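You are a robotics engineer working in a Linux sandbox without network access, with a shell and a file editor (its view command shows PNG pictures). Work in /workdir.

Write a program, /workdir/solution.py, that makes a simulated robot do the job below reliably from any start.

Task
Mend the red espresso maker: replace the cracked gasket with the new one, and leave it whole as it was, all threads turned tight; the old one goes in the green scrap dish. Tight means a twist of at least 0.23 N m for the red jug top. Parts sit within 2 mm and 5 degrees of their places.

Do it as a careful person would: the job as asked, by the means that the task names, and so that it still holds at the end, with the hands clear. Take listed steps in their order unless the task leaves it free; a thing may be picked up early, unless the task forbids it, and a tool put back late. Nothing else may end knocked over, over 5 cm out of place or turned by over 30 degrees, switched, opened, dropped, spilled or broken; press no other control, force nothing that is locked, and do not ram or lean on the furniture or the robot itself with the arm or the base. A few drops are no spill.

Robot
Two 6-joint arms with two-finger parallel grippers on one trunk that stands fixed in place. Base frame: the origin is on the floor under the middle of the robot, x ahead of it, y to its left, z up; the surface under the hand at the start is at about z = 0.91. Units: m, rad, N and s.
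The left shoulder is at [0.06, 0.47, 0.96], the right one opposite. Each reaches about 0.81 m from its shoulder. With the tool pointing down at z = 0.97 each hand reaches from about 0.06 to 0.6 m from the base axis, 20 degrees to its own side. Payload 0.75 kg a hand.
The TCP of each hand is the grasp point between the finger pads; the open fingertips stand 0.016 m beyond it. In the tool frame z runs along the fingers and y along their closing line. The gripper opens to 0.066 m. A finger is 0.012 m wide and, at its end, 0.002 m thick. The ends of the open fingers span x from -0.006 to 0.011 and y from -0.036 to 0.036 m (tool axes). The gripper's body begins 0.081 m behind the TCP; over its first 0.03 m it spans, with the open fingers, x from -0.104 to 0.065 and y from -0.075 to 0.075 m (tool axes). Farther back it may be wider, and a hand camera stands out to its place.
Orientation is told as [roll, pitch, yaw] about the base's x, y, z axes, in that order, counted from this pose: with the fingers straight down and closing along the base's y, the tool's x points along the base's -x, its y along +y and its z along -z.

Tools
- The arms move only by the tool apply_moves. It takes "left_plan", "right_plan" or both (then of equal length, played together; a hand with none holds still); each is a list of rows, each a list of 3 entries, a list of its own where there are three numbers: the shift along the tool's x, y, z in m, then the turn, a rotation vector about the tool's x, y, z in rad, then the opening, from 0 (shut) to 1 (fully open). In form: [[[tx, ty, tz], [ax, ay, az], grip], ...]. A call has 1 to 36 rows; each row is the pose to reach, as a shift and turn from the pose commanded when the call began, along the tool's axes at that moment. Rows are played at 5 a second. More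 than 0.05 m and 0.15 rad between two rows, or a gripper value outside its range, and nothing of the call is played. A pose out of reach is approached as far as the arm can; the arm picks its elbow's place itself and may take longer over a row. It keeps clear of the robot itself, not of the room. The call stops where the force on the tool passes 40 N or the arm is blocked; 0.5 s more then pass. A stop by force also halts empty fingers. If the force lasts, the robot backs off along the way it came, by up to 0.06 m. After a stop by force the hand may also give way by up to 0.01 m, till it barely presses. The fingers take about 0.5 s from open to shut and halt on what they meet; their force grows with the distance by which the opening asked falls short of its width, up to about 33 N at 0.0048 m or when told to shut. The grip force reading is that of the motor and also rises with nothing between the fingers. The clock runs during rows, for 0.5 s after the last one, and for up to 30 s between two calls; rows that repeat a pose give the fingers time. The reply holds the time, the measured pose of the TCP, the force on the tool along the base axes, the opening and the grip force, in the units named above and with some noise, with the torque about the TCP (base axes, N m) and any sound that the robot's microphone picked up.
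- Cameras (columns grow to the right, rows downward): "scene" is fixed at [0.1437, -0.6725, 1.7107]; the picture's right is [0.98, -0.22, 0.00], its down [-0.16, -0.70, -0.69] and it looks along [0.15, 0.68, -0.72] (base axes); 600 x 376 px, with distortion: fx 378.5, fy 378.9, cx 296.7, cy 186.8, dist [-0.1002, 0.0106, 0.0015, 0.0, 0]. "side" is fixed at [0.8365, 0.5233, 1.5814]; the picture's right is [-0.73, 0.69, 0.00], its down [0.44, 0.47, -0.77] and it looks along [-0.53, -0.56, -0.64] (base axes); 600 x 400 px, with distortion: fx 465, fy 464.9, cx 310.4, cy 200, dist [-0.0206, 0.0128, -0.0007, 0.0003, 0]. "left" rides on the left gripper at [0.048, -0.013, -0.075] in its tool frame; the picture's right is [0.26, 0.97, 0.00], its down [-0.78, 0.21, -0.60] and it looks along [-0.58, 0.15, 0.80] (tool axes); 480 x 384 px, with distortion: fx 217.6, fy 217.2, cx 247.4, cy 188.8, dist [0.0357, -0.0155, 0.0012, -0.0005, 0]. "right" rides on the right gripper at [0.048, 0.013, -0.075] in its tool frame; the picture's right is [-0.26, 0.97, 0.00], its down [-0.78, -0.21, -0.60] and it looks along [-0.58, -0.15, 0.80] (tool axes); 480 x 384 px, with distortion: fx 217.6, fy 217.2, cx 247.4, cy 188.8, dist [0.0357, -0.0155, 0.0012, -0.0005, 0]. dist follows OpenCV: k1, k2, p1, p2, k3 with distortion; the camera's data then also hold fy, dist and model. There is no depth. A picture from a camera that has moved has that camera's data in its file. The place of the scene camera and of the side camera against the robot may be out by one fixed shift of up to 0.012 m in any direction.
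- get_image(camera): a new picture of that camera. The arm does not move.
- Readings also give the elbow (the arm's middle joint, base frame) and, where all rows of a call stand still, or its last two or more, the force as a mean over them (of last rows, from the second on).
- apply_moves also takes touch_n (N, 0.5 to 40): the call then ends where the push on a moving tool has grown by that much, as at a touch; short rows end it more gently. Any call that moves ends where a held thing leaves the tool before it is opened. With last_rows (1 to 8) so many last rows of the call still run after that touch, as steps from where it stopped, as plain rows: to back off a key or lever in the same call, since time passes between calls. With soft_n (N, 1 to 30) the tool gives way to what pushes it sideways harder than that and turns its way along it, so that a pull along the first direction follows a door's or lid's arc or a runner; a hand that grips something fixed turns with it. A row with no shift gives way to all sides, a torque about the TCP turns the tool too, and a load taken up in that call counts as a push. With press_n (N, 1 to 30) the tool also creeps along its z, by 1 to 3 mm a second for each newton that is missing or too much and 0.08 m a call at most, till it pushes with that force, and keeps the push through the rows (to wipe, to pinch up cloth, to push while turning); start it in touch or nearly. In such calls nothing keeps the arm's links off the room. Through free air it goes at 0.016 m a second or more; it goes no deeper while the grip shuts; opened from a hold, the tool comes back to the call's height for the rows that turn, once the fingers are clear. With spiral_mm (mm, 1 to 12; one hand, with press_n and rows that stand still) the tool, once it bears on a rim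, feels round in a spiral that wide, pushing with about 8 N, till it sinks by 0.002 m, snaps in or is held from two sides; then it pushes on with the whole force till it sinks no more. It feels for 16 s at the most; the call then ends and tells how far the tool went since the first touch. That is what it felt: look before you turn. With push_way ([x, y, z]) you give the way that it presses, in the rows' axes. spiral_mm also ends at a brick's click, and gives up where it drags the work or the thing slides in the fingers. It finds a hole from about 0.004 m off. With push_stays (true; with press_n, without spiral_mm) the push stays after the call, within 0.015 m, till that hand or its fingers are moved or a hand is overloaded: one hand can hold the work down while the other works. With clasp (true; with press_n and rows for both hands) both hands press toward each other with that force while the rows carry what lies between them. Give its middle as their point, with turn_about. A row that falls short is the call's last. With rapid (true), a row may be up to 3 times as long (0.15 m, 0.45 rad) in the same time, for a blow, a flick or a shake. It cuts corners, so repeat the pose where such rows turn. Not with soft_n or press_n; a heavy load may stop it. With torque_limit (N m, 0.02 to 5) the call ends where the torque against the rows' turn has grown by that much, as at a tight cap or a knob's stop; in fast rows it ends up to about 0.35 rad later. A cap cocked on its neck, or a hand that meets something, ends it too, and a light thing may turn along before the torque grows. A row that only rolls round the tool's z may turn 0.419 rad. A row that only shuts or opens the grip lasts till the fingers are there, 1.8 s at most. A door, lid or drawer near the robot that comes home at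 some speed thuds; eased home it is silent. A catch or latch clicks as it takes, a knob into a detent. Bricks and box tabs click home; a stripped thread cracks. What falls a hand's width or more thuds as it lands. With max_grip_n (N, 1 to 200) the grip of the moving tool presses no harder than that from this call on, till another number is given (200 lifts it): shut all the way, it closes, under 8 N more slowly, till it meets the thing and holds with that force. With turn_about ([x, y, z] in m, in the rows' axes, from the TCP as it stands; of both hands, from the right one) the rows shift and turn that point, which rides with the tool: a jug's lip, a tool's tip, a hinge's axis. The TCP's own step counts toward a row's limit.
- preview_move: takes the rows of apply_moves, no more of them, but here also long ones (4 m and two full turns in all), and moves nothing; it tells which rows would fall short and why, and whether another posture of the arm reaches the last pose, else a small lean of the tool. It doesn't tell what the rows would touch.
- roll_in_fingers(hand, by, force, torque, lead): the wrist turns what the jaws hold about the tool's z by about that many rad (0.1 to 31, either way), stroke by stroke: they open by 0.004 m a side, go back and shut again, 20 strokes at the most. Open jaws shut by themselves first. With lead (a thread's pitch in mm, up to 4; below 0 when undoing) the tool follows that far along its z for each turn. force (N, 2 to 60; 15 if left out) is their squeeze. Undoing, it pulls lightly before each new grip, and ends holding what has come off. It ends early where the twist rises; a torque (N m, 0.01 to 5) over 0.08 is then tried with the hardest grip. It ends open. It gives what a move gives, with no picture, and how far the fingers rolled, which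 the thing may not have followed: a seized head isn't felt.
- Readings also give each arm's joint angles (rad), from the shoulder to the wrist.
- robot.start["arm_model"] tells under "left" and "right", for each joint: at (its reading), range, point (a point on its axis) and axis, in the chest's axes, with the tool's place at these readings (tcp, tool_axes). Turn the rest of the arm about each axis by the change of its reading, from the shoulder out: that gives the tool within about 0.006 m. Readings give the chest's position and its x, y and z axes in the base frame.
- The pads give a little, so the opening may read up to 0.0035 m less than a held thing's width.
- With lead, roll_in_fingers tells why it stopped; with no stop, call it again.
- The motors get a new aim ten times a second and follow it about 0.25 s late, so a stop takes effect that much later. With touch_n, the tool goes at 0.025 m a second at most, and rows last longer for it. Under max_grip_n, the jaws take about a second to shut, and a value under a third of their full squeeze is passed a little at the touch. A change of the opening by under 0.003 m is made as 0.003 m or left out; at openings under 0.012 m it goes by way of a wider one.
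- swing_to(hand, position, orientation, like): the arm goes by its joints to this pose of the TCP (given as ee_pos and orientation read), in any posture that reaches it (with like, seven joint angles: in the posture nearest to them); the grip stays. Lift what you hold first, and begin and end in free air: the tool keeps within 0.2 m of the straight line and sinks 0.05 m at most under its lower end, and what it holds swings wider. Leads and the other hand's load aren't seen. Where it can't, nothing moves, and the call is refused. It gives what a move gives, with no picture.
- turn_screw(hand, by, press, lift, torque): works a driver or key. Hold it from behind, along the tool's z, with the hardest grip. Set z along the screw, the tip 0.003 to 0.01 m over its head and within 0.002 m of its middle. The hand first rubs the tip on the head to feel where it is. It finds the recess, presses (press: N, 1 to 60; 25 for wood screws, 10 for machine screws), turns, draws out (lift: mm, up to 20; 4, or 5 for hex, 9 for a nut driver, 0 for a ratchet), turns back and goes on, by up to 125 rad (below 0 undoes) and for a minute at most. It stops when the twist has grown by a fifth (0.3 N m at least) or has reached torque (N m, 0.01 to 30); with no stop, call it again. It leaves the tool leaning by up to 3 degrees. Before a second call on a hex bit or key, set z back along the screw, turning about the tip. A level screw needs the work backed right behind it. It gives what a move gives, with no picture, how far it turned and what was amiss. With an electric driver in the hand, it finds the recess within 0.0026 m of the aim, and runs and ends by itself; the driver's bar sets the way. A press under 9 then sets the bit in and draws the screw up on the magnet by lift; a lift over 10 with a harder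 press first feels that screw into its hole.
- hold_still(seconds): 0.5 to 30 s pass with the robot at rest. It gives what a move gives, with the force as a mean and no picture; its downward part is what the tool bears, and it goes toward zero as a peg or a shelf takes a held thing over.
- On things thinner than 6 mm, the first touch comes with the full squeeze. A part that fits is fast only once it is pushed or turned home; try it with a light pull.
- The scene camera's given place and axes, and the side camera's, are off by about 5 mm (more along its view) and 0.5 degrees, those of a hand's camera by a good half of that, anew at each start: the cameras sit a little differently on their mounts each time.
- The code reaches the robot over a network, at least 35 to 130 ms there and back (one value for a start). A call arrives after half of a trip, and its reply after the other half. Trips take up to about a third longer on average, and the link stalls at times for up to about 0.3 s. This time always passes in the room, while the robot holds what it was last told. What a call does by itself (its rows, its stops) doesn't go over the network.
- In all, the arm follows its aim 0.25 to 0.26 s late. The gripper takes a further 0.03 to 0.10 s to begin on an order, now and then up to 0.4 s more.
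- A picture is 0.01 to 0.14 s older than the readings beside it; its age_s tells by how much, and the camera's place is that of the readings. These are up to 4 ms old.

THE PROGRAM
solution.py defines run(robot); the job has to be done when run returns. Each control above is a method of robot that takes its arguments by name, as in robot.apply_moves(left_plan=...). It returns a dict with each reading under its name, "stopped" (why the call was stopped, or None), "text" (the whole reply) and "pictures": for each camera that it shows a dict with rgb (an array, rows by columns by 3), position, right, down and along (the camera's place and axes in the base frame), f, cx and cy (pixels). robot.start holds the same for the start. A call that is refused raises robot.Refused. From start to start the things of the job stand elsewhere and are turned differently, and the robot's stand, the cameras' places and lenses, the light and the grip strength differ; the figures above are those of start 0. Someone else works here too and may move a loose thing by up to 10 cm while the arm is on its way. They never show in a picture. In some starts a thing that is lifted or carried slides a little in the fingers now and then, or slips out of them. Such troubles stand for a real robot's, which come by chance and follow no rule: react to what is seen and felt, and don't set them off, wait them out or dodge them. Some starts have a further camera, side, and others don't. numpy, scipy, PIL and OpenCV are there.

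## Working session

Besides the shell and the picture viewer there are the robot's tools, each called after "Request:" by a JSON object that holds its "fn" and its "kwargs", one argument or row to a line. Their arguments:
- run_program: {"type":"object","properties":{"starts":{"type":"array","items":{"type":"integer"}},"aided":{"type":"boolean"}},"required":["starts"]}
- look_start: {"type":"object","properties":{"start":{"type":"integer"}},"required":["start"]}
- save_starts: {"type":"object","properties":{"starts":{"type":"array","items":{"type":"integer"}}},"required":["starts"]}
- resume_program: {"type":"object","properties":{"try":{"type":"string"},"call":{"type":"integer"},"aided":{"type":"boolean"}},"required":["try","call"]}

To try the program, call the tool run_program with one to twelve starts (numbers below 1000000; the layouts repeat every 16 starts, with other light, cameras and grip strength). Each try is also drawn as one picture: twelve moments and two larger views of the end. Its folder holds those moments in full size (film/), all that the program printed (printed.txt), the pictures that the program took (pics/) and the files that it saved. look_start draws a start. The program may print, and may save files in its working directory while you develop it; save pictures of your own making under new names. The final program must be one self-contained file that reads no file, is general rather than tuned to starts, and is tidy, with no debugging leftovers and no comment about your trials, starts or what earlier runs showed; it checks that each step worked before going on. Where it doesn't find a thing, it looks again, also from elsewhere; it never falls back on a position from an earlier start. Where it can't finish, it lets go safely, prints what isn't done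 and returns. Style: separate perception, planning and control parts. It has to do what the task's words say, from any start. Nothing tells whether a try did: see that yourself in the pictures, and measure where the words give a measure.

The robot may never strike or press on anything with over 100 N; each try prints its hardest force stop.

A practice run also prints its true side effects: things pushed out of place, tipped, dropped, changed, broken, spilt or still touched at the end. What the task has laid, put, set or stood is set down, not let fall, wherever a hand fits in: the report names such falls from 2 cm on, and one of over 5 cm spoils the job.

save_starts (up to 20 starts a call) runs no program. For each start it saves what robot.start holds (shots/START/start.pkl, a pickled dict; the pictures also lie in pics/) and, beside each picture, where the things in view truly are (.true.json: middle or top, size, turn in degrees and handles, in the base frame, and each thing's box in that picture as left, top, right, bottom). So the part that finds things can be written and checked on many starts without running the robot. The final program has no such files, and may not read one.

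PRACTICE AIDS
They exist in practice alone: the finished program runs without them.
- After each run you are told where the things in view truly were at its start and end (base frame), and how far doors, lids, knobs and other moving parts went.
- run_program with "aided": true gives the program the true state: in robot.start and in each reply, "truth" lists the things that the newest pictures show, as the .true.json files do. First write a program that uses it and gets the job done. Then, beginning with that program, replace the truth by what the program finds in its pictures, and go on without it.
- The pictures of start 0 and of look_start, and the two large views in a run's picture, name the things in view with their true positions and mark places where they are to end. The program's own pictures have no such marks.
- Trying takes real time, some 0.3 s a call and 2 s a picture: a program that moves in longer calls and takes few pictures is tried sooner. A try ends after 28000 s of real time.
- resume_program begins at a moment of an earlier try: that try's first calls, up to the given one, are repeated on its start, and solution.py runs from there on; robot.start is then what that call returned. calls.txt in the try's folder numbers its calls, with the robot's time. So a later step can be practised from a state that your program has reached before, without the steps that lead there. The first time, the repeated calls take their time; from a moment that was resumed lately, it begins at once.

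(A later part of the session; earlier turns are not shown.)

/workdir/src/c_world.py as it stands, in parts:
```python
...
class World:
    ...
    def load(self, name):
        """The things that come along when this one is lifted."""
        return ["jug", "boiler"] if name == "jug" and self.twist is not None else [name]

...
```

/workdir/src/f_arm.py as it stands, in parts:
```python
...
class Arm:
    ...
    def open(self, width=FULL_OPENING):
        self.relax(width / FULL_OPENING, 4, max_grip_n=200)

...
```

Request:
{"fn": "run_program", "kwargs": {
  "starts": [2,6,3,4,1],
  "aided": true
}}

```text
start 2: the program ran to its end; ended at 373 s after 268 calls; force stops 0; side effects: none; picture: runs/048_start2/film.png
truly, at the start (base frame, m): two-cup boiler middle [0.358, 0.191, 0.939], turned -116.0 degrees; new gasket middle [0.386, -0.037, 0.932], turned -52.0 degrees; red jug top middle [0.363, 0.201, 1.013], turned -116.0 degrees; scrap top [0.364, 0.348, 0.914], turned -105.0 degrees; green scrap dish middle [0.364, 0.348, 0.919], turned -105.0 degrees; kitchen scale tare button middle [0.614, 0.185, 0.929], slid to -0.0 (shut 0.0, open 0.002); espresso cup middle [0.595, -0.27, 0.938], turned 150.0 degrees; pantry cupboard drawer middle [0.49, 0.285, 0.781], slid to 0.0 (shut 0.0, open 0.475); spares box middle [0.386, -0.037, 0.92], turned -52.0 degrees
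truly, at the end (base frame, m): two-cup boiler middle [0.357, 0.193, 0.939], turned -172.0 degrees; new gasket middle [0.386, -0.037, 0.932], turned -52.0 degrees; red jug top middle [0.363, 0.202, 1.013], turned -124.0 degrees; scrap top [0.364, 0.348, 0.914], turned -105.0 degrees; spares box middle [0.386, -0.037, 0.92], turned -52.0 degrees; green scrap dish middle [0.364, 0.348, 0.919], turned -105.0 degrees; kitchen scale tare button middle [0.614, 0.185, 0.929], slid to -0.0 (shut 0.0, open 0.002); pantry cupboard drawer middle [0.49, 0.285, 0.781], slid to 0.0 (shut 0.0, open 0.475); kitchen scale middle [0.7, 0.24, 0.919], turned -90.0 degrees; saucer middle [0.65, 0.05, 0.918], turned -90.0 degrees; top cutlery unit drawer middle [0.49, -0.148, 0.78], slid to 0.0 (shut 0.0, open 0.475); saucer middle [0.63, -0.09, 0.918], turned -90.0 degrees
truly, parts that move: kitchen scale tare button slides from 0 (shut) to 2 (open) mm: -0 at the start, -0 to -0 on the way, -0 at the end; pantry cupboard drawer slides from 0 (shut) to 475 (open) mm: 0 at the start, 0 to 0 on the way, 0 at the end; top cutlery unit drawer slides from 0 (shut) to 475 (open) mm: 0 at the start, 0 to 0 on the way, 0 at the end
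356.8 190.0 h0.0 t0.0 y15) 48.0000
14 carry jug left True (356.8 190.0 h0.0 t0.0 y15)
29 jug height 0.0001
48 holder 0.0620
59 crank 0.1200 0.3203 0.0620 T [0.369, 0.197, 1.013] y-159.0 t0 [0.959, 1.067] T [0.358, 0.193, 0.939] y-165.0 t0 [0.91, 0.968]
60 crank 0.2400 0.2901 0.0620 T [0.368, 0.198, 1.013] y-152.0 t0 [0.96, 1.067] T [0.358, 0.193, 0.939] y-165.0 t0 [0.91, 0.968]
61 crank 0.3600 0.1866 0.0620 T [0.367, 0.199, 1.013] y-145.0 t0 [0.96, 1.067] T [0.358, 0.193, 0.939] y-165.0 t0 [0.91, 0.968]
62 crank 0.4800 0.1064 0.0620 T [0.366, 0.201, 1.013] y-137.0 t0 [0.96, 1.067] T [0.358, 0.193, 0.939] y-165.0 t0 [0.91, 0.968]
63 crank 0.7800 0.1180 0.0620 T [0.364, 0.203, 1.013] y-120.0 t0 [0.96, 1.067] T [0.358, 0.193, 0.939] y-165.0 t0 [0.91, 0.968]
64 crank 1.0800 0.1300 0.0620 T [0.361, 0.204, 1.014] y-103.0 t0 [0.96, 1.067] T [0.358, 0.193, 0.939] y-165.0 t0 [0.91, 0.968]
65 crank 1.2500 0.1179 0.0620 T [0.359, 0.204, 1.014] y-93.0 t0 [0.96, 1.067] T [0.358, 0.193, 0.939] y-165.0 t0 [0.91, 0.968]
82 twirl 4.3889 0.0760 0.0018
94 twirl 4.3889 0.1302 0.0018
97 band [-0.04 -0.05 -0.03 -0.03 -0.05 -0.07 -0.02  0.17  0.46  0.57  0.46  0.24  0.08  0.01 -0.01 -0.03 -0.03 -0.02  0.02]
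105 jug height -0.0003
109 == STEP 2 jug back pics 26 359s clock 155.8000
112 valve (355.6 193.0 h0.0 t0.0 y21) None
112 carry jug left True (355.6 193.0 h6.0 t0.0 y-125)
134 jug height 0.0008
138 == STEP 3 tight pics 33 435s clock 199.0000
149 twirl -4.3197 0.0294 -0.0030
163 twirl -4.3197 0.0761 -0.0033
168 valve (353.8 193.7 h0.0 t0.0 y18) 84.4235
168 setup left (353.8 193.7 h0.0 t0.0 y18) 42.0000
189 holder 0.0634
236 FINE -1 82:0.03[b-162] 80:0.02[b-162] 77:0.06[b-162] 75:0.08[b-162] 73:0.09[b-162] 71:0.11[b-162] 69:0.09[b-162] 68:0.11[b-163] 65:0.02[b-163] 63:0.01[b-163] 61:0.03[b-163] 59:0.06[b-163] 55:0.05[b-163] 53:0.08[b-163] 52:0.09[b-163] 50:0.06[b-163] 47:0.07[b-163] 44:0.07[b-163] 42:0.07[b-163] 39:0.04[b-163] 38:0.05[b-163] 36:0.10[b-163] 33:0.01[b-163] 31:0.04[b-163] 28:0.08[b-163] 24:0.03[b-163] 23:0.05[b-163] 23:0.10[b-163] 23:0.21[b-164] 23:0.41[b-165] 23:0.39[b-168] 23:0.46[b-170] 23:0.58[b-171] 23:0.74[b-173] ([0.959, 1.066], 1.013) 0.0620
262 FINE 1 23:0.17[b-173] 25:0.10[b-172] 28:0.06[b-172] 31:0.05[b-172] 33:0.02[b-172] 35:0.06[b-172] 38:0.06[b-172] 41:0.02[b-172] 42:0.10[b-172] 43:0.11[b-172] 46:0.07[b-172] 48:0.05[b-172] ([0.96, 1.067], 1.013) 0.0620
268 == DONE pics 50 967s
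268 TIME 967 cpu 35 {'swing_to': 122, 'get_image': 80, 'apply_moves': 727}

start 6: the program ran to its end; ended at 373 s after 255 calls; force stops 0; side effects: none; picture: runs/048_start6/film.png
truly, at the start (base frame, m): two-cup boiler middle [0.346, 0.201, 0.939], turned -146.0 degrees; new gasket middle [0.325, 0.072, 0.932], turned -80.0 degrees; red jug top middle [0.355, 0.207, 1.013], turned -146.0 degrees; scrap top [0.339, 0.379, 0.914], turned 178.0 degrees; green scrap dish middle [0.339, 0.379, 0.919], turned 178.0 degrees; spares box middle [0.325, 0.072, 0.92], turned -80.0 degrees
truly, at the end (base frame, m): two-cup boiler middle [0.34, 0.203, 0.939], turned 179.0 degrees; new gasket middle [0.325, 0.072, 0.932], turned -80.0 degrees; red jug top middle [0.339, 0.214, 1.013], turned -82.0 degrees; scrap top [0.339, 0.379, 0.914], turned 178.0 degrees; spares box middle [0.325, 0.072, 0.92], turned -80.0 degrees; green scrap dish middle [0.339, 0.379, 0.919], turned 178.0 degrees; kitchen scale tare button middle [0.614, 0.285, 0.929], slid to -0.0 (shut 0.0, open 0.002); top cutlery unit drawer middle [0.49, -0.048, 0.78], slid to 0.0 (shut 0.0, open 0.475); saucer middle [0.65, 0.15, 0.918], turned -90.0 degrees; pantry cupboard drawer middle [0.49, 0.385, 0.781], slid to 0.0 (shut 0.0, open 0.475); saucer middle [0.63, 0.01, 0.918], turned -90.0 degrees; kitchen scale middle [0.7, 0.34, 0.919], turned -90.0 degrees
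truly, parts that move: kitchen scale tare button slides from 0 (shut) to 2 (open) mm: -0 at the start, -0 to -0 on the way, -0 at the end; pantry cupboard drawer slides from 0 (shut) to 475 (open) mm: 0 at the start, 0 to 0 on the way, 0 at the end; top cutlery unit drawer slides from 0 (shut) to 475 (open) mm: 0 at the start, 0 to 0 on the way, 0 at the end
 STEP 0 find pics 0 0s clock 0.0000
14 size 1.0051 0.9182
14 == STEP 1 off pics 7 37s clock 18.3000
14 setup left (354.7 201.7 h0.0 t0.0 y-3) 30.0000
14 carry jug left True (354.7 201.7 h0.0 t0.0 y-3)
29 jug height 0.0000
51 holder 0.0622
63 crank 0.1200 0.3529 0.0622 T [0.357, 0.202, 1.013] y-178.0 t0 [0.959, 1.067] T [0.345, 0.202, 0.939] y177.0 t0 [0.91, 0.968]
64 crank 0.2400 0.3430 0.0622 T [0.357, 0.203, 1.013] y-171.0 t0 [0.96, 1.067] T [0.345, 0.202, 0.939] y177.0 t0 [0.91, 0.968]
65 crank 0.3600 0.1648 0.0622 T [0.356, 0.205, 1.013] y-163.0 t0 [0.96, 1.067] T [0.345, 0.202, 0.939] y177.0 t0 [0.91, 0.968]
66 crank 0.4800 0.1048 0.0622 T [0.356, 0.206, 1.013] y-155.0 t0 [0.96, 1.067] T [0.345, 0.202, 0.939] y177.0 t0 [0.91, 0.968]
67 crank 0.7800 0.0075 0.0622 T [0.354, 0.209, 1.013] y-138.0 t0 [0.96, 1.067] T [0.345, 0.201, 0.939] y177.0 t0 [0.91, 0.968]
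68 crank 1.0800 0.0296 0.0622 T [0.351, 0.211, 1.014] y-120.0 t0 [0.96, 1.067] T [0.345, 0.201, 0.939] y177.0 t0 [0.91, 0.968]
69 crank 1.2500 0.0614 0.0622 T [0.349, 0.212, 1.014] y-111.0 t0 [0.96, 1.067] T [0.345, 0.201, 0.939] y177.0 t0 [0.91, 0.968]
85 twirl 4.3883 0.1216 0.0000
99 twirl 4.3883 0.1587 -0.0009
102 band [-0.07 -0.07 -0.07 -0.07 -0.07 -0.09 -0.04  0.1   0.36  0.54  0.45  0.24  0.06 -0.02 -0.04 -0.03 -0.01  0.04  0.05]
110 jug height 0.0000
114 == STEP 2 jug back pics 26 391s clock 169.4000
117 valve (350.1 203.5 h0.0 t0.0 y6) None
117 carry jug left True (350.1 203.5 h6.0 t0.0 y-99)
137 jug height 0.0004
141 == STEP 3 tight pics 33 471s clock 214.9000
152 twirl -4.3197 0.1181 -0.0030
164 twirl -4.3197 0.0725 -0.0031
169 valve (348.0 204.1 h0.0 t0.0 y1) 126.4667
169 setup left (348.0 204.1 h0.0 t0.0 y1) 36.0000
184 holder 0.0626
222 FINE -1 126:0.05[b-179] 124:0.08[b-179] 122:0.01[b-179] 120:0.11[b-179] 118:0.05[b-179] 116:0.03[b-179] 112:0.08[b-179] 110:0.02[b-179] 108:0.05[b-179] 106:0.05[b-179] 104:0.07[b-179] 102:0.09[b-179] 99:0.10[b-179] 98:0.13[b-179] 96:0.06[b-179] 95:0.09[b-180] 92:0.10[b-180] 91:0.20[b-180] 88:0.16[b-180] 86:0.20[b-180] 84:0.23[b-180] 82:0.23[b-180] 79:0.20[b-180] 77:0.24[b-180] 75:0.30[b-180] 75:0.60[b180] 75:0.62[b178] ([0.959, 1.067], 1.013) 0.0626
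249 FINE 1 75:0.12[b178] 76:0.36[b178] 78:0.33[b178] 80:0.36[b178] 83:0.31[b178] 84:0.31[b179] 87:0.24[b179] 89:0.25[b179] 92:0.19[b179] 94:0.23[b179] 96:0.20[b179] 99:0.20[b179] ([0.96, 1.067], 1.013) 0.0624
255 == DONE pics 50 906s
255 TIME 906 cpu 33 {'swing_to': 123, 'get_image': 78, 'apply_moves': 669}

start 3: the program ran to its end; ended at 570 s after 385 calls; force stops 0; side effects: none; picture: runs/048_start3/film.png
truly, at the start (base frame, m): two-cup boiler middle [0.451, 0.159, 0.939], turned -105.0 degrees; new gasket middle [0.334, 0.035, 0.932], turned -101.0 degrees; red jug top middle [0.454, 0.17, 1.013], turned -105.0 degrees; scrap top [0.463, 0.33, 0.914], turned 15.0 degrees; green scrap dish middle [0.463, 0.33, 0.919], turned 15.0 degrees; kitchen scale tare button middle [0.614, 0.235, 0.929], slid to -0.0 (shut 0.0, open 0.002); spares box middle [0.334, 0.035, 0.92], turned -101.0 degrees; pantry cupboard drawer middle [0.49, 0.335, 0.781], slid to 0.0 (shut 0.0, open 0.475); espresso cup middle [0.595, -0.22, 0.938], turned 150.0 degrees; kitchen scale middle [0.7, 0.29, 0.919], turned -90.0 degrees
truly, at the end (base frame, m): two-cup boiler middle [0.424, 0.176, 0.939], turned -133.0 degrees; new gasket middle [0.425, 0.176, 0.971], turned -148.0 degrees; red jug top middle [0.422, 0.187, 1.013], turned -79.0 degrees; cracked gasket middle [0.461, 0.328, 0.916], turned -93.0 degrees; scrap top [0.463, 0.33, 0.914], turned 15.0 degrees; spares box middle [0.334, 0.035, 0.92], turned -101.0 degrees; saucer middle [0.63, -0.04, 0.918], turned -90.0 degrees; green scrap dish middle [0.463, 0.33, 0.919], turned 15.0 degrees; saucer middle [0.65, 0.1, 0.918], turned -90.0 degrees; top cutlery unit drawer middle [0.49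, -0.098, 0.78], slid to 0.0 (shut 0.0, open 0.475); kitchen scale tare button middle [0.614, 0.235, 0.929], slid to -0.0 (shut 0.0, open 0.002); espresso cup middle [0.595, -0.22, 0.938], turned 150.0 degrees; teaspoon middle [0.68, -0.125, 0.917], turned 5.0 degrees; pantry cupboard drawer middle [0.49, 0.335, 0.781], slid to 0.0 (shut 0.0, open 0.475); kitchen scale middle [0.7, 0.29, 0.919], turned -90.0 degrees; second cutlery unit drawer middle [0.49, -0.098, 0.637], slid to 0.0 (shut 0.0, open 0.475)
truly, parts that move: kitchen scale tare button slides from 0 (shut) to 2 (open) mm: -0 at the start, -0 to -0 on the way, -0 at the end; pantry cupboard drawer slides from 0 (shut) to 475 (open) mm: 0 at the start, 0 to 0 on the way, 0 at the end; top cutlery unit drawer slides from 0 (shut) to 475 (open) mm: 0 at the start, 0 to 0 on the way, 0 at the end; second cutlery unit drawer slides from 0 (shut) to 475 (open) mm: 0 at the start, 0 to 0 on the way, 0 at the end
crank 0.7800 0.1100 0.0619 T [0.423, 0.173, 1.013] y-72.0 t0 [0.96, 1.067] T [0.427, 0.162, 0.939] y-118.0 t0 [0.91, 0.968]
65 crank 1.0800 0.0536 0.0619 T [0.42, 0.171, 1.014] y-55.0 t0 [0.96, 1.067] T [0.427, 0.162, 0.939] y-118.0 t0 [0.91, 0.968]
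66 crank 1.2500 0.0362 0.0619 T [0.419, 0.17, 1.014] y-45.0 t0 [0.96, 1.067] T [0.427, 0.162, 0.939] y-118.0 t0 [0.91, 0.968]
83 twirl 4.3879 0.1172 0.0019
95 twirl 4.3879 0.1746 0.0008
98 band [-0.08 -0.07 -0.07 -0.07 -0.09 -0.09 -0.02  0.15  0.44  0.55  0.42  0.2   0.05 -0.01 -0.03 -0.02  0.03  0.07  0.  ]
105 jug height 0.0004
109 == STEP 2 plate pics 26 370s clock 164.0000
109 carry plate left True (335.0 120.0 h3.1 t0.0 y45)
131 == STEP 3 scrap pics 30 421s clock 198.6000
145    settle True 7 [ 0.4 -0.1  0. ] mm [-0.3  0.4 -0. ] deg
146 pinch 0.0006 0.0618 0.0618 0.0049 9.6000
150 carry old gasket left True (456.0 332.0 h7.5 t0.0 y15)
167 == STEP 4 gasket pics 37 505s clock 249.7000
170 carry new gasket left True (421.0 170.6 h62.5 t0.0 y59)
189 == STEP 5 plate back pics 43 565s clock 281.7000
189 carry plate left True (419.9 170.8 h64.4 t0.0 y59)
221 centre 0.0569
230 centre 0.0567
233 == STEP 6 jug back pics 51 674s clock 349.1000
235 valve (418.9 170.5 h0.0 t0.0 y74) None
235 carry jug left True (418.9 170.5 h6.0 t0.0 y-72)
257    settle True 7 [ 0.3 -0.3  0.2] mm [0.2 0.3 0. ] deg
259 jug height 0.0007
263 == STEP 7 tight pics 58 748s clock 397.8000
273 twirl -4.3579 0.0783 -0.0029
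286 twirl -4.3579 0.0604 -0.0029
291 valve (418.2 170.9 h0.0 t0.0 y70) 79.0026
291 setup left (418.2 170.9 h0.0 t0.0 y70) 96.0000
306 holder 0.0634
353 FINE -1 80:0.03[b-109] 77:0.04[b-109] 76:0.07[b-109] 72:0.01[b-109] 71:0.06[b-109] 67:0.05[b-109] 65:0.03[b-109] 63:0.07[b-109] 61:0.08[b-109] 60:0.07[b-109] 58:0.09[b-109] 55:0.06[b-109] 54:0.16[b-109] 52:0.20[b-109] 49:0.18[b-109] 47:0.26[b-109] 45:0.23[b-109] 44:0.19[b-110] 41:0.23[b-110] 39:0.28[b-110] 38:0.24[b-111] 37:0.28[b-112] 33:0.09[b-112] 33:0.38[b-112] 33:0.46[b-114] 33:0.44[b-116] 33:0.46[b-118] 33:0.58[b-120] 33:0.60[b-122] 32:0.33[b-125] 33:0.26[b-128] 32:0.42[b-129] 33:0.35[b-132] 32:0.50[b-133] 33:0.64[b-135] ([0.959, 1.067], 1.013) 0.0599
379 FINE 1 33:0.08[b-136] 33:0.26[b-135] 35:0.15[b-134] 36:0.37[b-134] 38:0.31[b-134] 39:0.45[b-133] 42:0.36[b-133] 44:0.29[b-133] 47:0.28[b-133] 50:0.13[b-133] 52:0.23[b-133] 54:0.11[b-133] ([0.96, 1.067], 1.013) 0.0581
385 == DONE pics 75 1269s
385 TIME 1269 cpu 47 {'swing_to': 143, 'get_image': 118, 'apply_moves': 958}

start 4: the program ran to its end; ended at 684 s after 464 calls; force stops 0; side effects: none; picture: runs/048_start4/film.png
truly, at the start (base frame, m): two-cup boiler middle [0.355, 0.215, 0.939], turned -54.0 degrees; new gasket middle [0.316, -0.045, 0.932], turned -87.0 degrees; red jug top middle [0.348, 0.224, 1.013], turned -54.0 degrees; scrap top [0.393, 0.355, 0.914], turned -74.0 degrees; green scrap dish middle [0.393, 0.355, 0.919], turned -74.0 degrees; espresso cup middle [0.595, -0.27, 0.938], turned 150.0 degrees; pantry cupboard drawer middle [0.49, 0.285, 0.781], slid to 0.0 (shut 0.0, open 0.475)
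truly, at the end (base frame, m): two-cup boiler middle [0.351, 0.216, 0.939], turned -180.0 degrees; new gasket middle [0.351, 0.216, 0.971], turned 167.0 degrees; red jug top middle [0.36, 0.223, 1.013], turned -136.0 degrees; cracked gasket middle [0.393, 0.356, 0.916], turned -176.0 degrees; scrap top [0.393, 0.355, 0.914], turned -74.0 degrees; green scrap dish middle [0.393, 0.355, 0.919], turned -74.0 degrees; spares box middle [0.316, -0.045, 0.92], turned -87.0 degrees; kitchen scale tare button middle [0.614, 0.185, 0.929], slid to -0.0 (shut 0.0, open 0.002); pantry cupboard drawer middle [0.49, 0.285, 0.781], slid to 0.0 (shut 0.0, open 0.475); kitchen scale middle [0.7, 0.24, 0.919], turned -90.0 degrees; saucer middle [0.65, 0.05, 0.918], turned -90.0 degrees; top cutlery unit drawer middle [0.49, -0.148, 0.78], slid to 0.0 (shut 0.0, open 0.475)
truly, parts that move: pantry cupboard drawer slides from 0 (shut) to 475 (open) mm: 0 at the start, 0 to 0 on the way, 0 at the end; kitchen scale tare button slides from 0 (shut) to 2 (open) mm: -0 at the start, -0 to -0 on the way, -0 at the end; top cutlery unit drawer slides from 0 (shut) to 475 (open) mm: 0 at the start, 0 to 0 on the way, 0 at the end; second cutlery unit drawer slides from 0 (shut) to 475 (open) mm: 0 at the start, 0 to 0 on the way, 0 at the end
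, 0.968]
91 twirl 4.3860 0.1328 -0.0001
103 twirl 4.3860 0.1304 0.0010
106 band [-0.09 -0.09 -0.09 -0.09 -0.1  -0.1  -0.06  0.07  0.31  0.47  0.41  0.2   0.04 -0.03 -0.05 -0.05 -0.03 -0.01  0.01]
113 jug height -0.0000
117 == STEP 2 plate pics 26 393s clock 176.5000
117 carry plate left True (515.0 450.0 h3.1 t0.0 y45)
129 STOPPED stopped in row 10 (left hand): the held thing left the tool; the commanded pose is now the measured one
132 SETBACK the plate is not where it was
134 carry plate left True (515.0 450.0 h3.1 t0.0 y45)
153 == STEP 3 scrap pics 33 476s clock 227.9000
172    settle True 11 [ 0.9 -0.1 -0.1] mm [-0.1 -0.5 -0. ] deg
173 pinch 0.0006 0.0617 0.0620 0.0038 14.4000
182 pinch 0.0009 0.0617 0.0624 0.0046 13.6000
186 carry old gasket left True (396.0 356.0 h7.5 t0.0 y0)
204 == STEP 4 gasket pics 41 605s clock 301.0000
207 carry new gasket left True (359.7 218.8 h62.5 t0.0 y1)
230 == STEP 5 plate back pics 47 708s clock 350.0000
230 carry plate left True (359.0 219.8 h64.4 t0.0 y1)
258 centre 0.0566
267 centre 0.0566
270 == STEP 6 jug back pics 55 830s clock 410.9000
272 valve (357.9 218.9 h0.0 t0.0 y11) None
272 carry jug left True (357.9 218.9 h6.0 t0.0 y-135)
292 jug height 0.0012
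296 == STEP 7 tight pics 62 917s clock 452.1000
307 twirl -4.3579 0.0782 -0.0029
320 twirl -4.3579 0.1337 -0.0029
325 valve (355.3 216.8 h0.0 t0.0 y5) 80.7862
325 setup left (355.3 216.8 h0.0 t0.0 y5) 36.0000
365    settle False 20 [-6.1  0.3 -0.4] mm [0.5 0.1 0.3] deg
366 holder 0.0650
368 SETBACK the fingers did not close on the boiler's waist
371 valve (353.4 214.5 h0.0 t0.0 y4) 80.2989
371 setup left (353.4 214.5 h0.0 t0.0 y4) 36.0000
388 holder 0.0623
432 FINE -1 79:0.04[b-177] 77:0.12[b-177] 73:0.04[b-177] 72:0.09[b-177] 69:0.04[b-177] 68:0.09[b-177] 66:0.11[b-177] 63:0.08[b-177] 60:0.04[b-177] 59:0.03[b-177] 56:0.09[b-177] 55:0.12[b-177] 52:0.08[b-177] 50:0.08[b-177] 46:0.06[b-177] 44:0.10[b-177] 43:0.10[b-177] 42:0.21[b-177] 40:0.28[b-177] 38:0.34[b-177] 37:0.26[b-178] 35:0.30[b-178] 33:0.33[b-178] 27:0.08[b-177] 24:0.05[b-177] 22:0.03[b-177] 21:0.09[b-178] 20:0.15[b-178] 19:0.38[b-178] 20:0.58[b-179] 20:0.65[b179] ([0.959, 1.067], 1.013) 0.0619
458 FINE 1 19:0.13[b180] 20:0.23[b180] 24:0.10[b180] 26:0.09[b180] 29:0.03[b180] 30:0.09[b180] 32:0.32[b180] 34:0.33[b180] 36:0.39[b-180] 38:0.32[b-180] 41:0.31[b-180] 43:0.24[b-180] ([0.96, 1.067], 1.013) 0.0619
464 == DONE pics 84 1554s
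464 TIME 1554 cpu 54 {'swing_to': 168, 'get_image': 122, 'apply_moves': 1210}

start 1: the program ran to its end; ended at 716 s after 499 calls; force stops 0; side effects: none; picture: runs/048_start1/film.png
truly, at the start (base frame, m): two-cup boiler middle [0.381, 0.118, 0.939], turned -35.0 degrees; new gasket middle [0.332, -0.042, 0.932], turned -103.0 degrees; red jug top middle [0.372, 0.125, 1.013], turned -35.0 degrees; scrap top [0.441, 0.405, 0.914], turned -58.0 degrees; green scrap dish middle [0.441, 0.405, 0.919], turned -58.0 degrees; kitchen scale tare button middle [0.614, 0.185, 0.929], slid to -0.0 (shut 0.0, open 0.002); espresso cup middle [0.595, -0.27, 0.938], turned 150.0 degrees; spares box middle [0.332, -0.042, 0.92], turned -103.0 degrees; pantry cupboard drawer middle [0.49, 0.285, 0.781], slid to 0.0 (shut 0.0, open 0.475)
truly, at the end (base frame, m): two-cup boiler middle [0.384, 0.145, 0.939], turned -124.0 degrees; new gasket middle [0.385, 0.145, 0.971], turned -31.0 degrees; red jug top middle [0.381, 0.155, 1.013], turned -73.0 degrees; cracked gasket middle [0.442, 0.406, 0.916], turned -84.0 degrees; scrap top [0.441, 0.405, 0.914], turned -58.0 degrees; spares box middle [0.332, -0.042, 0.92], turned -103.0 degrees; saucer middle [0.65, 0.05, 0.918], turned -90.0 degrees; saucer middle [0.63, -0.09, 0.918], turned -90.0 degrees; kitchen scale tare button middle [0.614, 0.185, 0.929], slid to -0.0 (shut 0.0, open 0.002); top cutlery unit drawer middle [0.49, -0.148, 0.78], slid to 0.0 (shut 0.0, open 0.475); green scrap dish middle [0.441, 0.405, 0.919], turned -58.0 degrees; pantry cupboard drawer middle [0.49, 0.285, 0.781], slid to 0.0 (shut 0.0, open 0.475); espresso cup middle [0.595, -0.27, 0.938], turned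 150.0 degrees; teaspoon middle [0.68, -0.175, 0.917], turned 5.0 degrees; kitchen scale middle [0.7, 0.24, 0.919], turned -90.0 degrees; second cutlery unit drawer middle [0.49, -0.148, 0.637], slid to 0.0 (shut 0.0, open 0.475)
truly, parts that move: kitchen scale tare button slides from 0 (shut) to 2 (open) mm: -0 at the start, -0 to -0 on the way, -0 at the end; pantry cupboard drawer slides from 0 (shut) to 475 (open) mm: 0 at the start, 0 to 0 on the way, 0 at the end; top cutlery unit drawer slides from 0 (shut) to 475 (open) mm: 0 at the start, 0 to 0 on the way, 0 at the end; second cutlery unit drawer slides from 0 (shut) to 475 (open) mm: 0 at the start, 0 to 0 on the way, 0 at the end
crap pics 30 429s clock 195.9000
151    settle True 8 [1.4 0.1 0.1] mm [-0.  -0.5 -0. ] deg
152 pinch 0.0006 0.0619 0.0626 0.0050 12.0000
157 pinch 0.0003 0.0624 0.0623 0.0050 10.2000
167 STOPPED stopped in row 3 (left hand): the held thing left the tool; the commanded pose is now the measured one
168 pinch 0.0000 0.0625 0.0645 0.0000 12.4000
183    settle True 12 [0.1 0.3 0.1] mm [ 0.5  0.4 -0.1] deg
184 pinch 0.0003 0.0623 0.0630 0.0036 12.0000
185 STOPPED stopped in row 3 (left hand): the held thing left the tool; the commanded pose is now the measured one
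191 pinch 0.0006 0.0618 0.0618 0.0055 11.4000
197 pinch 0.0003 0.0620 0.0614 0.0055 12.3000
205 pinch 0.0000 0.0623 0.0626 0.0038 14.4000
209 carry old gasket left True (438.0 407.0 h7.5 t0.0 y30)
230 == STEP 4 gasket pics 43 657s clock 333.4000
233 carry new gasket left True (382.4 135.5 h62.5 t0.0 y167)
249    settle True 8 [-0.1 -0.4 -0.4] mm [0.4 0.2 0. ] deg
276    settle False 20 [ 0.6 -0.4  1.5] mm [-0.2  0.1  0.1] deg
290 centre 0.0562
300 centre 0.0562
303 == STEP 5 plate back pics 52 887s clock 445.3000
303 carry plate left True (384.3 136.6 h64.4 t0.0 y67)
333 centre 0.0562
342 centre 0.0562
345 == STEP 6 jug back pics 60 1017s clock 506.3000
347 valve (383.1 134.6 h0.0 t0.0 y75) None
347 carry jug left True (383.1 134.6 h6.0 t0.0 y-70)
372    settle True 9 [0.5 0.4 0.5] mm [-0.3 -0.3  0.1] deg
374 jug height 0.0009
378 == STEP 7 tight pics 67 1109s clock 555.5000
390 twirl -4.3579 0.0972 -0.0036
402 twirl -4.3579 0.0873 -0.0033
407 valve (380.3 136.4 h0.0 t0.0 y65) 87.4478
407 setup left (380.3 136.4 h0.0 t0.0 y65) 102.0000
424 holder 0.0629
468 FINE -1 87:0.03[b-116] 86:0.04[b-116] 84:0.10[b-116] 81:0.03[b-116] 79:0.10[b-116] 76:0.05[b-116] 74:0.04[b-116] 72:0.07[b-116] 70:0.01[b-116] 67:0.05[b-116] 65:0.04[b-116] 63:0.05[b-116] 61:0.08[b-116] 58:0.13[b-116] 56:0.11[b-116] 55:0.18[b-116] 52:0.17[b-116] 50:0.22[b-116] 48:0.22[b-116] 46:0.24[b-116] 44:0.28[b-116] 41:0.29[b-116] 40:0.32[b-117] 38:0.29[b-117] 36:0.30[b-117] 35:0.54[b-117] 35:0.55[b-119] 34:0.36[b-122] 34:0.54[b-123] 34:0.43[b-126] 34:0.48[b-128] 34:0.48[b-130] 34:0.71[b-131] ([0.959, 1.067], 1.013) 0.0610
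493 FINE 1 35:0.03[b-131] 35:0.20[b-130] 35:0.28[b-128] 35:0.40[b-127] 37:0.37[b-126] 38:0.30[b-125] 39:0.31[b-124] 42:0.36[b-124] 44:0.31[b-124] 47:0.21[b-124] 49:0.29[b-124] 51:0.17[b-124] ([0.959, 1.068], 1.014) 0.0588
499 == DONE pics 84 1560s
499 TIME 1560 cpu 53 {'swing_to': 136, 'get_image': 123, 'apply_moves': 1248}
```

```bash
cd /workdir; for r in runs/048*; do echo $r; grep "MODE\|FINE\|twirl\|SETBACK\|TROUBLE\|Error\|TIME" $r/printed.txt | sed 's/\[b-*[0-9]*\]//g' | cut -c1-900; done
```

```text
runs/048_start1
0 MODE ('full', 100)
91 twirl 4.3876 0.1296 -0.0001
103 twirl 4.3876 0.1516 -0.0000
390 twirl -4.3579 0.0972 -0.0036
402 twirl -4.3579 0.0873 -0.0033
468 FINE -1 87:0.03 86:0.04 84:0.10 81:0.03 79:0.10 76:0.05 74:0.04 72:0.07 70:0.01 67:0.05 65:0.04 63:0.05 61:0.08 58:0.13 56:0.11 55:0.18 52:0.17 50:0.22 48:0.22 46:0.24 44:0.28 41:0.29 40:0.32 38:0.29 36:0.30 35:0.54 35:0.55 34:0.36 34:0.54 34:0.43 34:0.48 34:0.48 34:0.71 ([0.959, 1.067], 1.013) 0.0610
493 FINE 1 35:0.03 35:0.20 35:0.28 35:0.40 37:0.37 38:0.30 39:0.31 42:0.36 44:0.31 47:0.21 49:0.29 51:0.17 ([0.959, 1.068], 1.014) 0.0588
499 TIME 1560 cpu 53 {'swing_to': 136, 'get_image': 123, 'apply_moves': 1248}
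runs/048_start2
0 MODE ('back', 34)
82 twirl 4.3889 0.0760 0.0018
94 twirl 4.3889 0.1302 0.0018
149 twirl -4.3197 0.0294 -0.0030
163 twirl -4.3197 0.0761 -0.0033
236 FINE -1 82:0.03 80:0.02 77:0.06 75:0.08 73:0.09 71:0.11 69:0.09 68:0.11 65:0.02 63:0.01 61:0.03 59:0.06 55:0.05 53:0.08 52:0.09 50:0.06 47:0.07 44:0.07 42:0.07 39:0.04 38:0.05 36:0.10 33:0.01 31:0.04 28:0.08 24:0.03 23:0.05 23:0.10 23:0.21 23:0.41 23:0.39 23:0.46 23:0.58 23:0.74 ([0.959, 1.066], 1.013) 0.0620
262 FINE 1 23:0.17 25:0.10 28:0.06 31:0.05 33:0.02 35:0.06 38:0.06 41:0.02 42:0.10 43:0.11 46:0.07 48:0.05 ([0.96, 1.067], 1.013) 0.0620
268 TIME 967 cpu 35 {'swing_to': 122, 'get_image': 80, 'apply_moves': 727}
runs/048_start3
0 MODE ('full', 0)
83 twirl 4.3879 0.1172 0.0019
95 twirl 4.3879 0.1746 0.0008
273 twirl -4.3579 0.0783 -0.0029
286 twirl -4.3579 0.0604 -0.0029
353 FINE -1 80:0.03 77:0.04 76:0.07 72:0.01 71:0.06 67:0.05 65:0.03 63:0.07 61:0.08 60:0.07 58:0.09 55:0.06 54:0.16 52:0.20 49:0.18 47:0.26 45:0.23 44:0.19 41:0.23 39:0.28 38:0.24 37:0.28 33:0.09 33:0.38 33:0.46 33:0.44 33:0.46 33:0.58 33:0.60 32:0.33 33:0.26 32:0.42 33:0.35 32:0.50 33:0.64 ([0.959, 1.067], 1.013) 0.0599
379 FINE 1 33:0.08 33:0.26 35:0.15 36:0.37 38:0.31 39:0.45 42:0.36 44:0.29 47:0.28 50:0.13 52:0.23 54:0.11 ([0.96, 1.067], 1.013) 0.0581
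385 TIME 1269 cpu 47 {'swing_to': 143, 'get_image': 118, 'apply_moves': 958}
runs/048_start4
0 MODE ('full', 0)
91 twirl 4.3860 0.1328 -0.0001
103 twirl 4.3860 0.1304 0.0010
132 SETBACK the plate is not where it was
307 twirl -4.3579 0.0782 -0.0029
320 twirl -4.3579 0.1337 -0.0029
368 SETBACK the fingers did not close on the boiler's waist
432 FINE -1 79:0.04 77:0.12 73:0.04 72:0.09 69:0.04 68:0.09 66:0.11 63:0.08 60:0.04 59:0.03 56:0.09 55:0.12 52:0.08 50:0.08 46:0.06 44:0.10 43:0.10 42:0.21 40:0.28 38:0.34 37:0.26 35:0.30 33:0.33 27:0.08 24:0.05 22:0.03 21:0.09 20:0.15 19:0.38 20:0.58 20:0.65 ([0.959, 1.067], 1.013) 0.0619
458 FINE 1 19:0.13 20:0.23 24:0.10 26:0.09 29:0.03 30:0.09 32:0.32 34:0.33 36:0.39 38:0.32 41:0.31 43:0.24 ([0.96, 1.067], 1.013) 0.0619
464 TIME 1554 cpu 54 {'swing_to': 168, 'get_image': 122, 'apply_moves': 1210}
runs/048_start6
0 MODE ('back', 75)
85 twirl 4.3883 0.1216 0.0000
99 twirl 4.3883 0.1587 -0.0009
152 twirl -4.3197 0.1181 -0.0030
164 twirl -4.3197 0.0725 -0.0031
222 FINE -1 126:0.05 124:0.08 122:0.01 120:0.11 118:0.05 116:0.03 112:0.08 110:0.02 108:0.05 106:0.05 104:0.07 102:0.09 99:0.10 98:0.13 96:0.06 95:0.09 92:0.10 91:0.20 88:0.16 86:0.20 84:0.23 82:0.23 79:0.20 77:0.24 75:0.30 75:0.60 75:0.62 ([0.959, 1.067], 1.013) 0.0626
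249 FINE 1 75:0.12 76:0.36 78:0.33 80:0.36 83:0.31 84:0.31 87:0.24 89:0.25 92:0.19 94:0.23 96:0.20 99:0.20 ([0.96, 1.067], 1.013) 0.0624
255 TIME 906 cpu 33 {'swing_to': 123, 'get_image': 78, 'apply_moves': 669}
```

```bash
cd /workdir; cat > dev/fq.py <<'E'
import sys,glob,pickle,numpy as np,math
d=sorted(glob.glob('/workdir/runs/%s*'%sys.argv[1]),key=len)[0]; lo,hi=int(sys.argv[2]),int(sys.argv[3]); st=int(sys.argv[4]) if len(sys.argv)>4 else 1
W=sys.argv[5] if len(sys.argv)>5 else 'left'; H='right' if W=='left' else 'left'
for n,name,k,r in pickle.load(open(d+'/log.pkl','rb')):
    if not(lo<=n<=hi) or (n-lo)%st or 'left_force' not in r: continue
    T={t['name']:t for t in r['truth']}; b=T['two-cup boiler']; j=T['red jug top']; c=np.array(b['centre'])
    def about(h):
        F=np.array(r[h+'_force']); p=np.array(r[h+'_ee_pos'])-c; return r[h+'_torque'][2]+p[0]*F[1]-p[1]*F[0]
    a=math.radians(j['yaw']+180); R=np.array([[math.cos(a),math.sin(a),0],[-math.sin(a),math.cos(a),0],[0,0,1]])
    print(n,'tw %4d b %4d'%((j['yaw']-b['yaw']+90)%360-90,b['yaw']),'W F',(R@r[W+'_force']).round(1),'tz %.2f axis %.2f'%(r[W+'_torque'][2],about(W)),'p',(R@(np.array(r[W+'_ee_pos'])-c)*1000).round(1),'y %.1f'%((math.degrees(r[W+'_orientation'][2])-j['yaw'])%360),'| H F',r[H+'_force'],'tz %.2f axis %.2f'%(r[H+'_torque'][2],about(H)))
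E
python3 dev/fq.py 048_start4 399 432; echo; python3 dev/fq.py 048_start2 203 236 2; echo;  python3 dev/fq.py 048_start6 196 222 2
```

```text
399 tw   81 b -177 W F [ 0.6  2.1 -1.4] tz -0.03 axis 0.06 p [ 37.2 -21.3 101.1] y 147.3 | H F [0.0, -3.6, 9.0] tz 0.06 axis 0.14
400 tw   81 b -177 W F [ 0.6  0.9 -1.7] tz -0.03 axis 0.02 p [ 36.4 -22.2 101.2] y 147.3 | H F [-1.7, -4.3, 9.6] tz 0.08 axis 0.18
401 tw   80 b -177 W F [ 3.4  6.6 -3.2] tz 0.02 axis 0.34 p [ 37.1 -21.9 102.7] y 142.5 | H F [-0.4, -2.5, 10.2] tz 0.05 axis 0.11
402 tw   79 b -177 W F [ 2.9  6.1 -4.5] tz 0.03 axis 0.31 p [ 36.2 -21.9 102.4] y 141.1 | H F [-0.9, -3.5, 9.4] tz -0.02 axis 0.06
403 tw   77 b -177 W F [ 3.9  6.9 -3. ] tz 0.03 axis 0.36 p [ 36.6 -21.2 102.6] y 141.3 | H F [-0.2, -3.1, 9.7] tz 0.01 axis 0.08
404 tw   73 b -177 W F [ 2.6  7.5 -3.7] tz 0.03 axis 0.36 p [ 36.5 -21.  102.9] y 142.5 | H F [0.6, -1.9, 9.6] tz 0.00 axis 0.04
405 tw   72 b -177 W F [ 2.9  6.4 -2.6] tz 0.02 axis 0.31 p [ 36.4 -21.  101.3] y 141.4 | H F [0.5, -2.2, 10.0] tz -0.04 axis 0.01
406 tw   69 b -177 W F [ 2.5  8.7 -3.5] tz -0.02 axis 0.35 p [ 36.7 -20.6 101.7] y 141.9 | H F [0.4, -2.2, 10.1] tz 0.00 axis 0.05
407 tw   68 b -177 W F [ 0.6  3.4 -1.8] tz 0.07 axis 0.21 p [ 36.6 -20.1 101.8] y 140.9 | H F [0.3, -3.0, 10.2] tz 0.01 axis 0.08
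408 tw   66 b -177 W F [ 3.6  7.4 -3.2] tz 0.02 axis 0.36 p [ 36.7 -20.5 102.3] y 140.6 | H F [0.1, -1.7, 9.7] tz -0.02 axis 0.02
409 tw   63 b -177 W F [ 1.9  8.4 -3.2] tz 0.01 axis 0.36 p [ 36.7 -20.1 102.4] y 141.3 | H F [-0.5, -1.7, 10.0] tz -0.04 axis -0.00
410 tw   60 b -177 W F [ 1.1  7.7 -3.8] tz 0.03 axis 0.34 p [ 37.5 -20.2 101.9] y 141.9 | H F [-0.6, -2.5, 10.0] tz -0.04 axis 0.02
411 tw   59 b -177 W F [ 0.5  6.6 -3.8] tz 0.02 axis 0.27 p [ 36.4 -19.7 101.8] y 140.5 | H F [1.3, -1.3, 9.5] tz 0.01 axis 0.04
412 tw   56 b -177 W F [ 1.2  7.9 -2.1] tz 0.08 axis 0.40 p [ 37.5 -19.8 101.7] y 141.5 | H F [-0.4, -2.1, 10.8] tz -0.03 axis 0.02
413 tw   55 b -177 W F [ 0.4 10.1 -2.2] tz 0.09 axis 0.47 p [ 37.  -19.7 102. ] y 140.4 | H F [-0.5, -1.8, 9.6] tz -0.06 axis -0.02
414 tw   52 b -177 W F [ 0.6 10.8 -5. ] tz 0.09 axis 0.49 p [ 36.4 -18.3 101.7] y 140.9 | H F [-0.3, -1.8, 10.6] tz -0.09 axis -0.05
415 tw   50 b -177 W F [ 0.4  8.6 -2.8] tz 0.04 axis 0.36 p [ 36.2 -18.3 101.7] y 140.5 | H F [0.8, -1.3, 9.8] tz -0.06 axis -0.03
416 tw   46 b -177 W F [-0.   1.8 -0.1] tz 0.04 axis 0.11 p [ 37.1 -18.1 101.1] y 142.2 | H F [0.3, -0.5, 10.2] tz -0.04 axis -0.03
417 tw   44 b -177 W F [-0.9  5.8 -2.5] tz 0.05 axis 0.24 p [ 35.8 -18.  101.8] y 142.0 | H F [0.6, -2.3, 10.2] tz -0.01 axis 0.04
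418 tw   43 b -177 W F [-1.3 11.4 -4.5] tz 0.07 axis 0.45 p [ 35.1 -17.4 101.9] y 140.8 | H F [0.4, -1.3, 10.0] tz -0.10 axis -0.07
419 tw   42 b -177 W F [-2.6 13.5 -1.1] tz 0.19 axis 0.62 p [ 35.4 -18.  101.9] y 140.1 | H F [0.2, -0.6, 10.7] tz -0.20 axis -0.19
420 tw   40 b -177 W F [-2.9 11.3 -0.8] tz 0.25 axis 0.60 p [ 35.6 -17.8 102. ] y 140.3 | H F [0.3, -1.1, 9.9] tz -0.26 axis -0.24
421 tw   38 b -177 W F [-3.2  9.9 -5.5] tz 0.31 axis 0.61 p [ 35.5 -17.4 101.9] y 140.2 | H F [-0.1, -1.6, 10.3] tz -0.31 axis -0.27
422 tw   37 b -178 W F [-2.6 11.7 -5.8] tz 0.33 axis 0.70 p [ 35.5 -18.1 102.1] y 139.7 | H F [1.2, 0.1, 10.1] tz -0.37 axis -0.37
423 tw   35 b -178 W F [-1.3  4.9  1.4] tz 0.38 axis 0.53 p [ 35.5 -17.7 102.2] y 139.6 | H F [0.8, -1.2, 10.2] tz -0.34 axis -0.32
424 tw   33 b -178 W F [-3.2  9.  -5. ] tz 0.42 axis 0.68 p [ 34.9 -17.1 101.9] y 139.5 | H F [0.6, -0.7, 10.0] tz -0.31 axis -0.30
425 tw   27 b -177 W F [-1.1  4.8 -2.5] tz 0.05 axis 0.21 p [ 37.2 -16.9 102.1] y 140.8 | H F [1.8, -0.6, 9.5] tz -0.07 axis -0.06
426 tw   24 b -177 W F [-3.   7.5 -4.3] tz 0.01 axis 0.24 p [ 37.8 -16.7 102.4] y 141.5 | H F [1.3, -1.4, 9.8] tz -0.05 axis -0.02
427 tw   22 b -177 W F [-2.9  6.6 -0.7] tz 0.06 axis 0.26 p [ 37.  -16.6 101.2] y 141.1 | H F [0.6, -1.1, 10.8] tz -0.08 axis -0.06
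428 tw   21 b -178 W F [-4.2 10.5 -3.8] tz 0.11 axis 0.42 p [ 36.4 -15.9 101.8] y 141.2 | H F [0.3, -1.0, 10.3] tz -0.16 axis -0.14
429 tw   20 b -178 W F [-5.  11.9 -3. ] tz 0.14 axis 0.49 p [ 36.4 -16.3 101.8] y 140.3 | H F [-0.8, -0.5, 10.3] tz -0.14 axis -0.13
430 tw   19 b -178 W F [1.  3.8 0.9] tz 0.38 axis 0.53 p [ 36.3 -16.1 101.4] y 140.2 | H F [0.2, -1.0, 10.8] tz -0.44 axis -0.42
431 tw   20 b -179 W F [-3.8 10.1 -4.2] tz 0.76 axis 1.07 p [ 36.8 -16.1 101.7] y 139.1 | H F [0.3, 0.6, 9.6] tz -0.61 axis -0.62
432 tw   20 b  179 W F [-6.3 11.4 -4.3] tz 0.88 axis 1.19 p [ 36.1 -15.6 101.5] y 139.2 | H F [2.1, 0.7, 10.8] tz -0.67 axis -0.69

203 tw   82 b -162 W F [ 4.2  5.6 -4.1] tz 0.02 axis 0.25 p [ 28.3 -16.8 103. ] y 140.8 | H F [0.8, 2.6, 10.6] tz 0.04 axis 0.04
205 tw   77 b -162 W F [ 5.1  5.6 -3.1] tz -0.02 axis 0.23 p [ 29.3 -17.  103.6] y 141.3 | H F [1.0, 3.4, 10.5] tz 0.10 axis 0.09
207 tw   73 b -162 W F [ 4.3  6.6 -3.1] tz 0.02 axis 0.28 p [ 28.2 -17.  102.7] y 140.9 | H F [1.3, 2.4, 9.1] tz 0.06 axis 0.06
209 tw   69 b -162 W F [ 4.8  7.2 -3.5] tz 0.04 axis 0.32 p [ 28.  -16.8 103.6] y 140.3 | H F [0.8, 1.8, 9.9] tz 0.06 axis 0.06
211 tw   65 b -163 W F [ 4.4  7.3 -4.1] tz 0.03 axis 0.31 p [ 28.4 -17.1 103.6] y 140.3 | H F [1.1, 2.1, 9.0] tz 0.03 axis 0.03
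213 tw   61 b -163 W F [ 3.2  7.6 -3.9] tz 0.05 axis 0.33 p [ 29.1 -17.4 104.1] y 140.0 | H F [0.5, 1.5, 9.8] tz 0.03 axis 0.03
215 tw   55 b -163 W F [ 2.3  7.1 -2.3] tz 0.01 axis 0.26 p [ 28.5 -18.6 103.9] y 141.4 | H F [0.7, 1.3, 8.7] tz 0.03 axis 0.03
217 tw   52 b -163 W F [ 1.9  6.8 -2.8] tz 0.05 axis 0.28 p [ 28.3 -18.5 103.4] y 140.1 | H F [0.5, 0.6, 9.3] tz 0.08 axis 0.08
219 tw   47 b -163 W F [ 1.8  6.  -2.6] tz 0.06 axis 0.27 p [ 28.7 -18.5 103.7] y 140.4 | H F [-0.8, 0.3, 9.2] tz 0.08 axis 0.07
221 tw   42 b -163 W F [ 1.8  8.6 -2.4] tz 0.04 axis 0.32 p [ 28.5 -18.9 103.8] y 140.8 | H F [-0.1, 1.4, 8.5] tz 0.01 axis 0.00
223 tw   38 b -163 W F [ 1.9  7.8 -2.4] tz 0.01 axis 0.27 p [ 29.  -19.8 103.7] y 140.2 | H F [0.8, 0.7, 10.2] tz 0.03 axis 0.03
225 tw   33 b -163 W F [ 0.3  8.  -3.6] tz 0.05 axis 0.30 p [ 30.  -19.4 103.6] y 140.4 | H F [0.5, -0.8, 9.5] tz 0.06 axis 0.07
227 tw   28 b -163 W F [-0.6  8.9 -3.9] tz 0.06 axis 0.31 p [ 29.6 -19.9 103.7] y 141.1 | H F [0.3, 0.1, 10.1] tz 0.02 axis 0.02
229 tw   23 b -163 W F [-1.4  7.  -3.7] tz 0.02 axis 0.20 p [ 30.1 -19.8 102.5] y 141.4 | H F [-0.3, -0.3, 10.0] tz 0.02 axis 0.02
231 tw   23 b -164 W F [-0.3  5.4  1.6] tz 0.24 axis 0.39 p [ 28.9 -21.1 102.7] y 138.8 | H F [0.0, -0.4, 10.0] tz -0.15 axis -0.15
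233 tw   23 b -168 W F [-1.4  8.4 -4.6] tz 0.48 axis 0.70 p [ 29.4 -20.  103. ] y 139.4 | H F [0.8, -0.6, 9.7] tz -0.21 axis -0.20
235 tw   23 b -171 W F [-0.4  4.  -5.9] tz 0.71 axis 0.82 p [ 29.4 -19.9 102.9] y 138.8 | H F [-0.8, -0.9, 10.0] tz -0.44 axis -0.44

196 tw  126 b -179 W F [ 0.6  1.6 -2.9] tz 0.03 axis 0.09 p [ 32.6 -17.3 103.7] y 142.7 | H F [2.1, 6.4, 10.8] tz 0.02 axis 0.10
198 tw  122 b -179 W F [ 4.   2.7 -3. ] tz 0.02 axis 0.17 p [ 32.7 -16.6 104.9] y 141.9 | H F [2.5, 6.1, 10.9] tz 0.01 axis 0.10
200 tw  118 b -179 W F [ 5.3  2.9 -3.5] tz 0.01 axis 0.19 p [ 32.5 -16.4 104.9] y 141.3 | H F [0.7, 5.2, 10.4] tz 0.00 axis 0.05
202 tw  112 b -179 W F [ 5.3  3.8 -2.6] tz 0.04 axis 0.25 p [ 31.8 -17.4 105. ] y 143.1 | H F [1.4, 4.5, 10.6] tz 0.01 axis 0.07
204 tw  108 b -179 W F [ 2.4  1.8 -0.5] tz 0.05 axis 0.15 p [ 32.4 -17.2 104.3] y 142.3 | H F [1.9, 4.2, 10.2] tz -0.03 axis 0.03
206 tw  104 b -179 W F [ 4.6  5.5 -3.8] tz 0.03 axis 0.29 p [ 32.2 -17.3 104.8] y 141.8 | H F [1.8, 3.2, 10.1] tz 0.01 axis 0.06
208 tw   99 b -179 W F [ 4.3  5.3 -2.5] tz 0.04 axis 0.28 p [ 31.7 -16.9 104.5] y 142.3 | H F [1.0, 3.5, 10.7] tz -0.04 axis 0.00
210 tw   96 b -179 W F [ 4.1  7.  -1.1] tz 0.09 axis 0.37 p [ 30.6 -16.8 104.3] y 140.4 | H F [1.3, 3.3, 11.1] tz -0.06 axis -0.01
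212 tw   92 b -180 W F [ 4.8  8.5 -3.3] tz 0.12 axis 0.47 p [ 31.1 -16.8 104.4] y 141.0 | H F [2.1, 2.2, 10.4] tz -0.09 axis -0.04
214 tw   88 b -180 W F [ 3.7  8.2 -3.3] tz 0.23 axis 0.55 p [ 30.9 -16.3 104.2] y 140.8 | H F [0.9, 2.6, 10.2] tz -0.15 axis -0.12
216 tw   84 b -180 W F [ 4.5 11.4 -2.3] tz 0.24 axis 0.67 p [ 30.5 -17.  104.2] y 140.6 | H F [2.7, 2.4, 10.4] tz -0.19 axis -0.13
218 tw   79 b -180 W F [ 2.8  9.5 -3. ] tz 0.27 axis 0.61 p [ 30.8 -17.2 104. ] y 140.9 | H F [2.6, 2.2, 10.5] tz -0.27 axis -0.21
220 tw   75 b -180 W F [ 2.4  9.1 -3.7] tz 0.36 axis 0.68 p [ 30.8 -17.4 104.3] y 140.9 | H F [1.7, 1.1, 11.0] tz -0.32 axis -0.28
222 tw   75 b  178 W F [ 1.6  8.8 -2.1] tz 0.77 axis 1.06 p [ 30.3 -17.3 104.3] y 140.0 | H F [0.8, 2.1, 11.4] tz -0.60 axis -0.57
```

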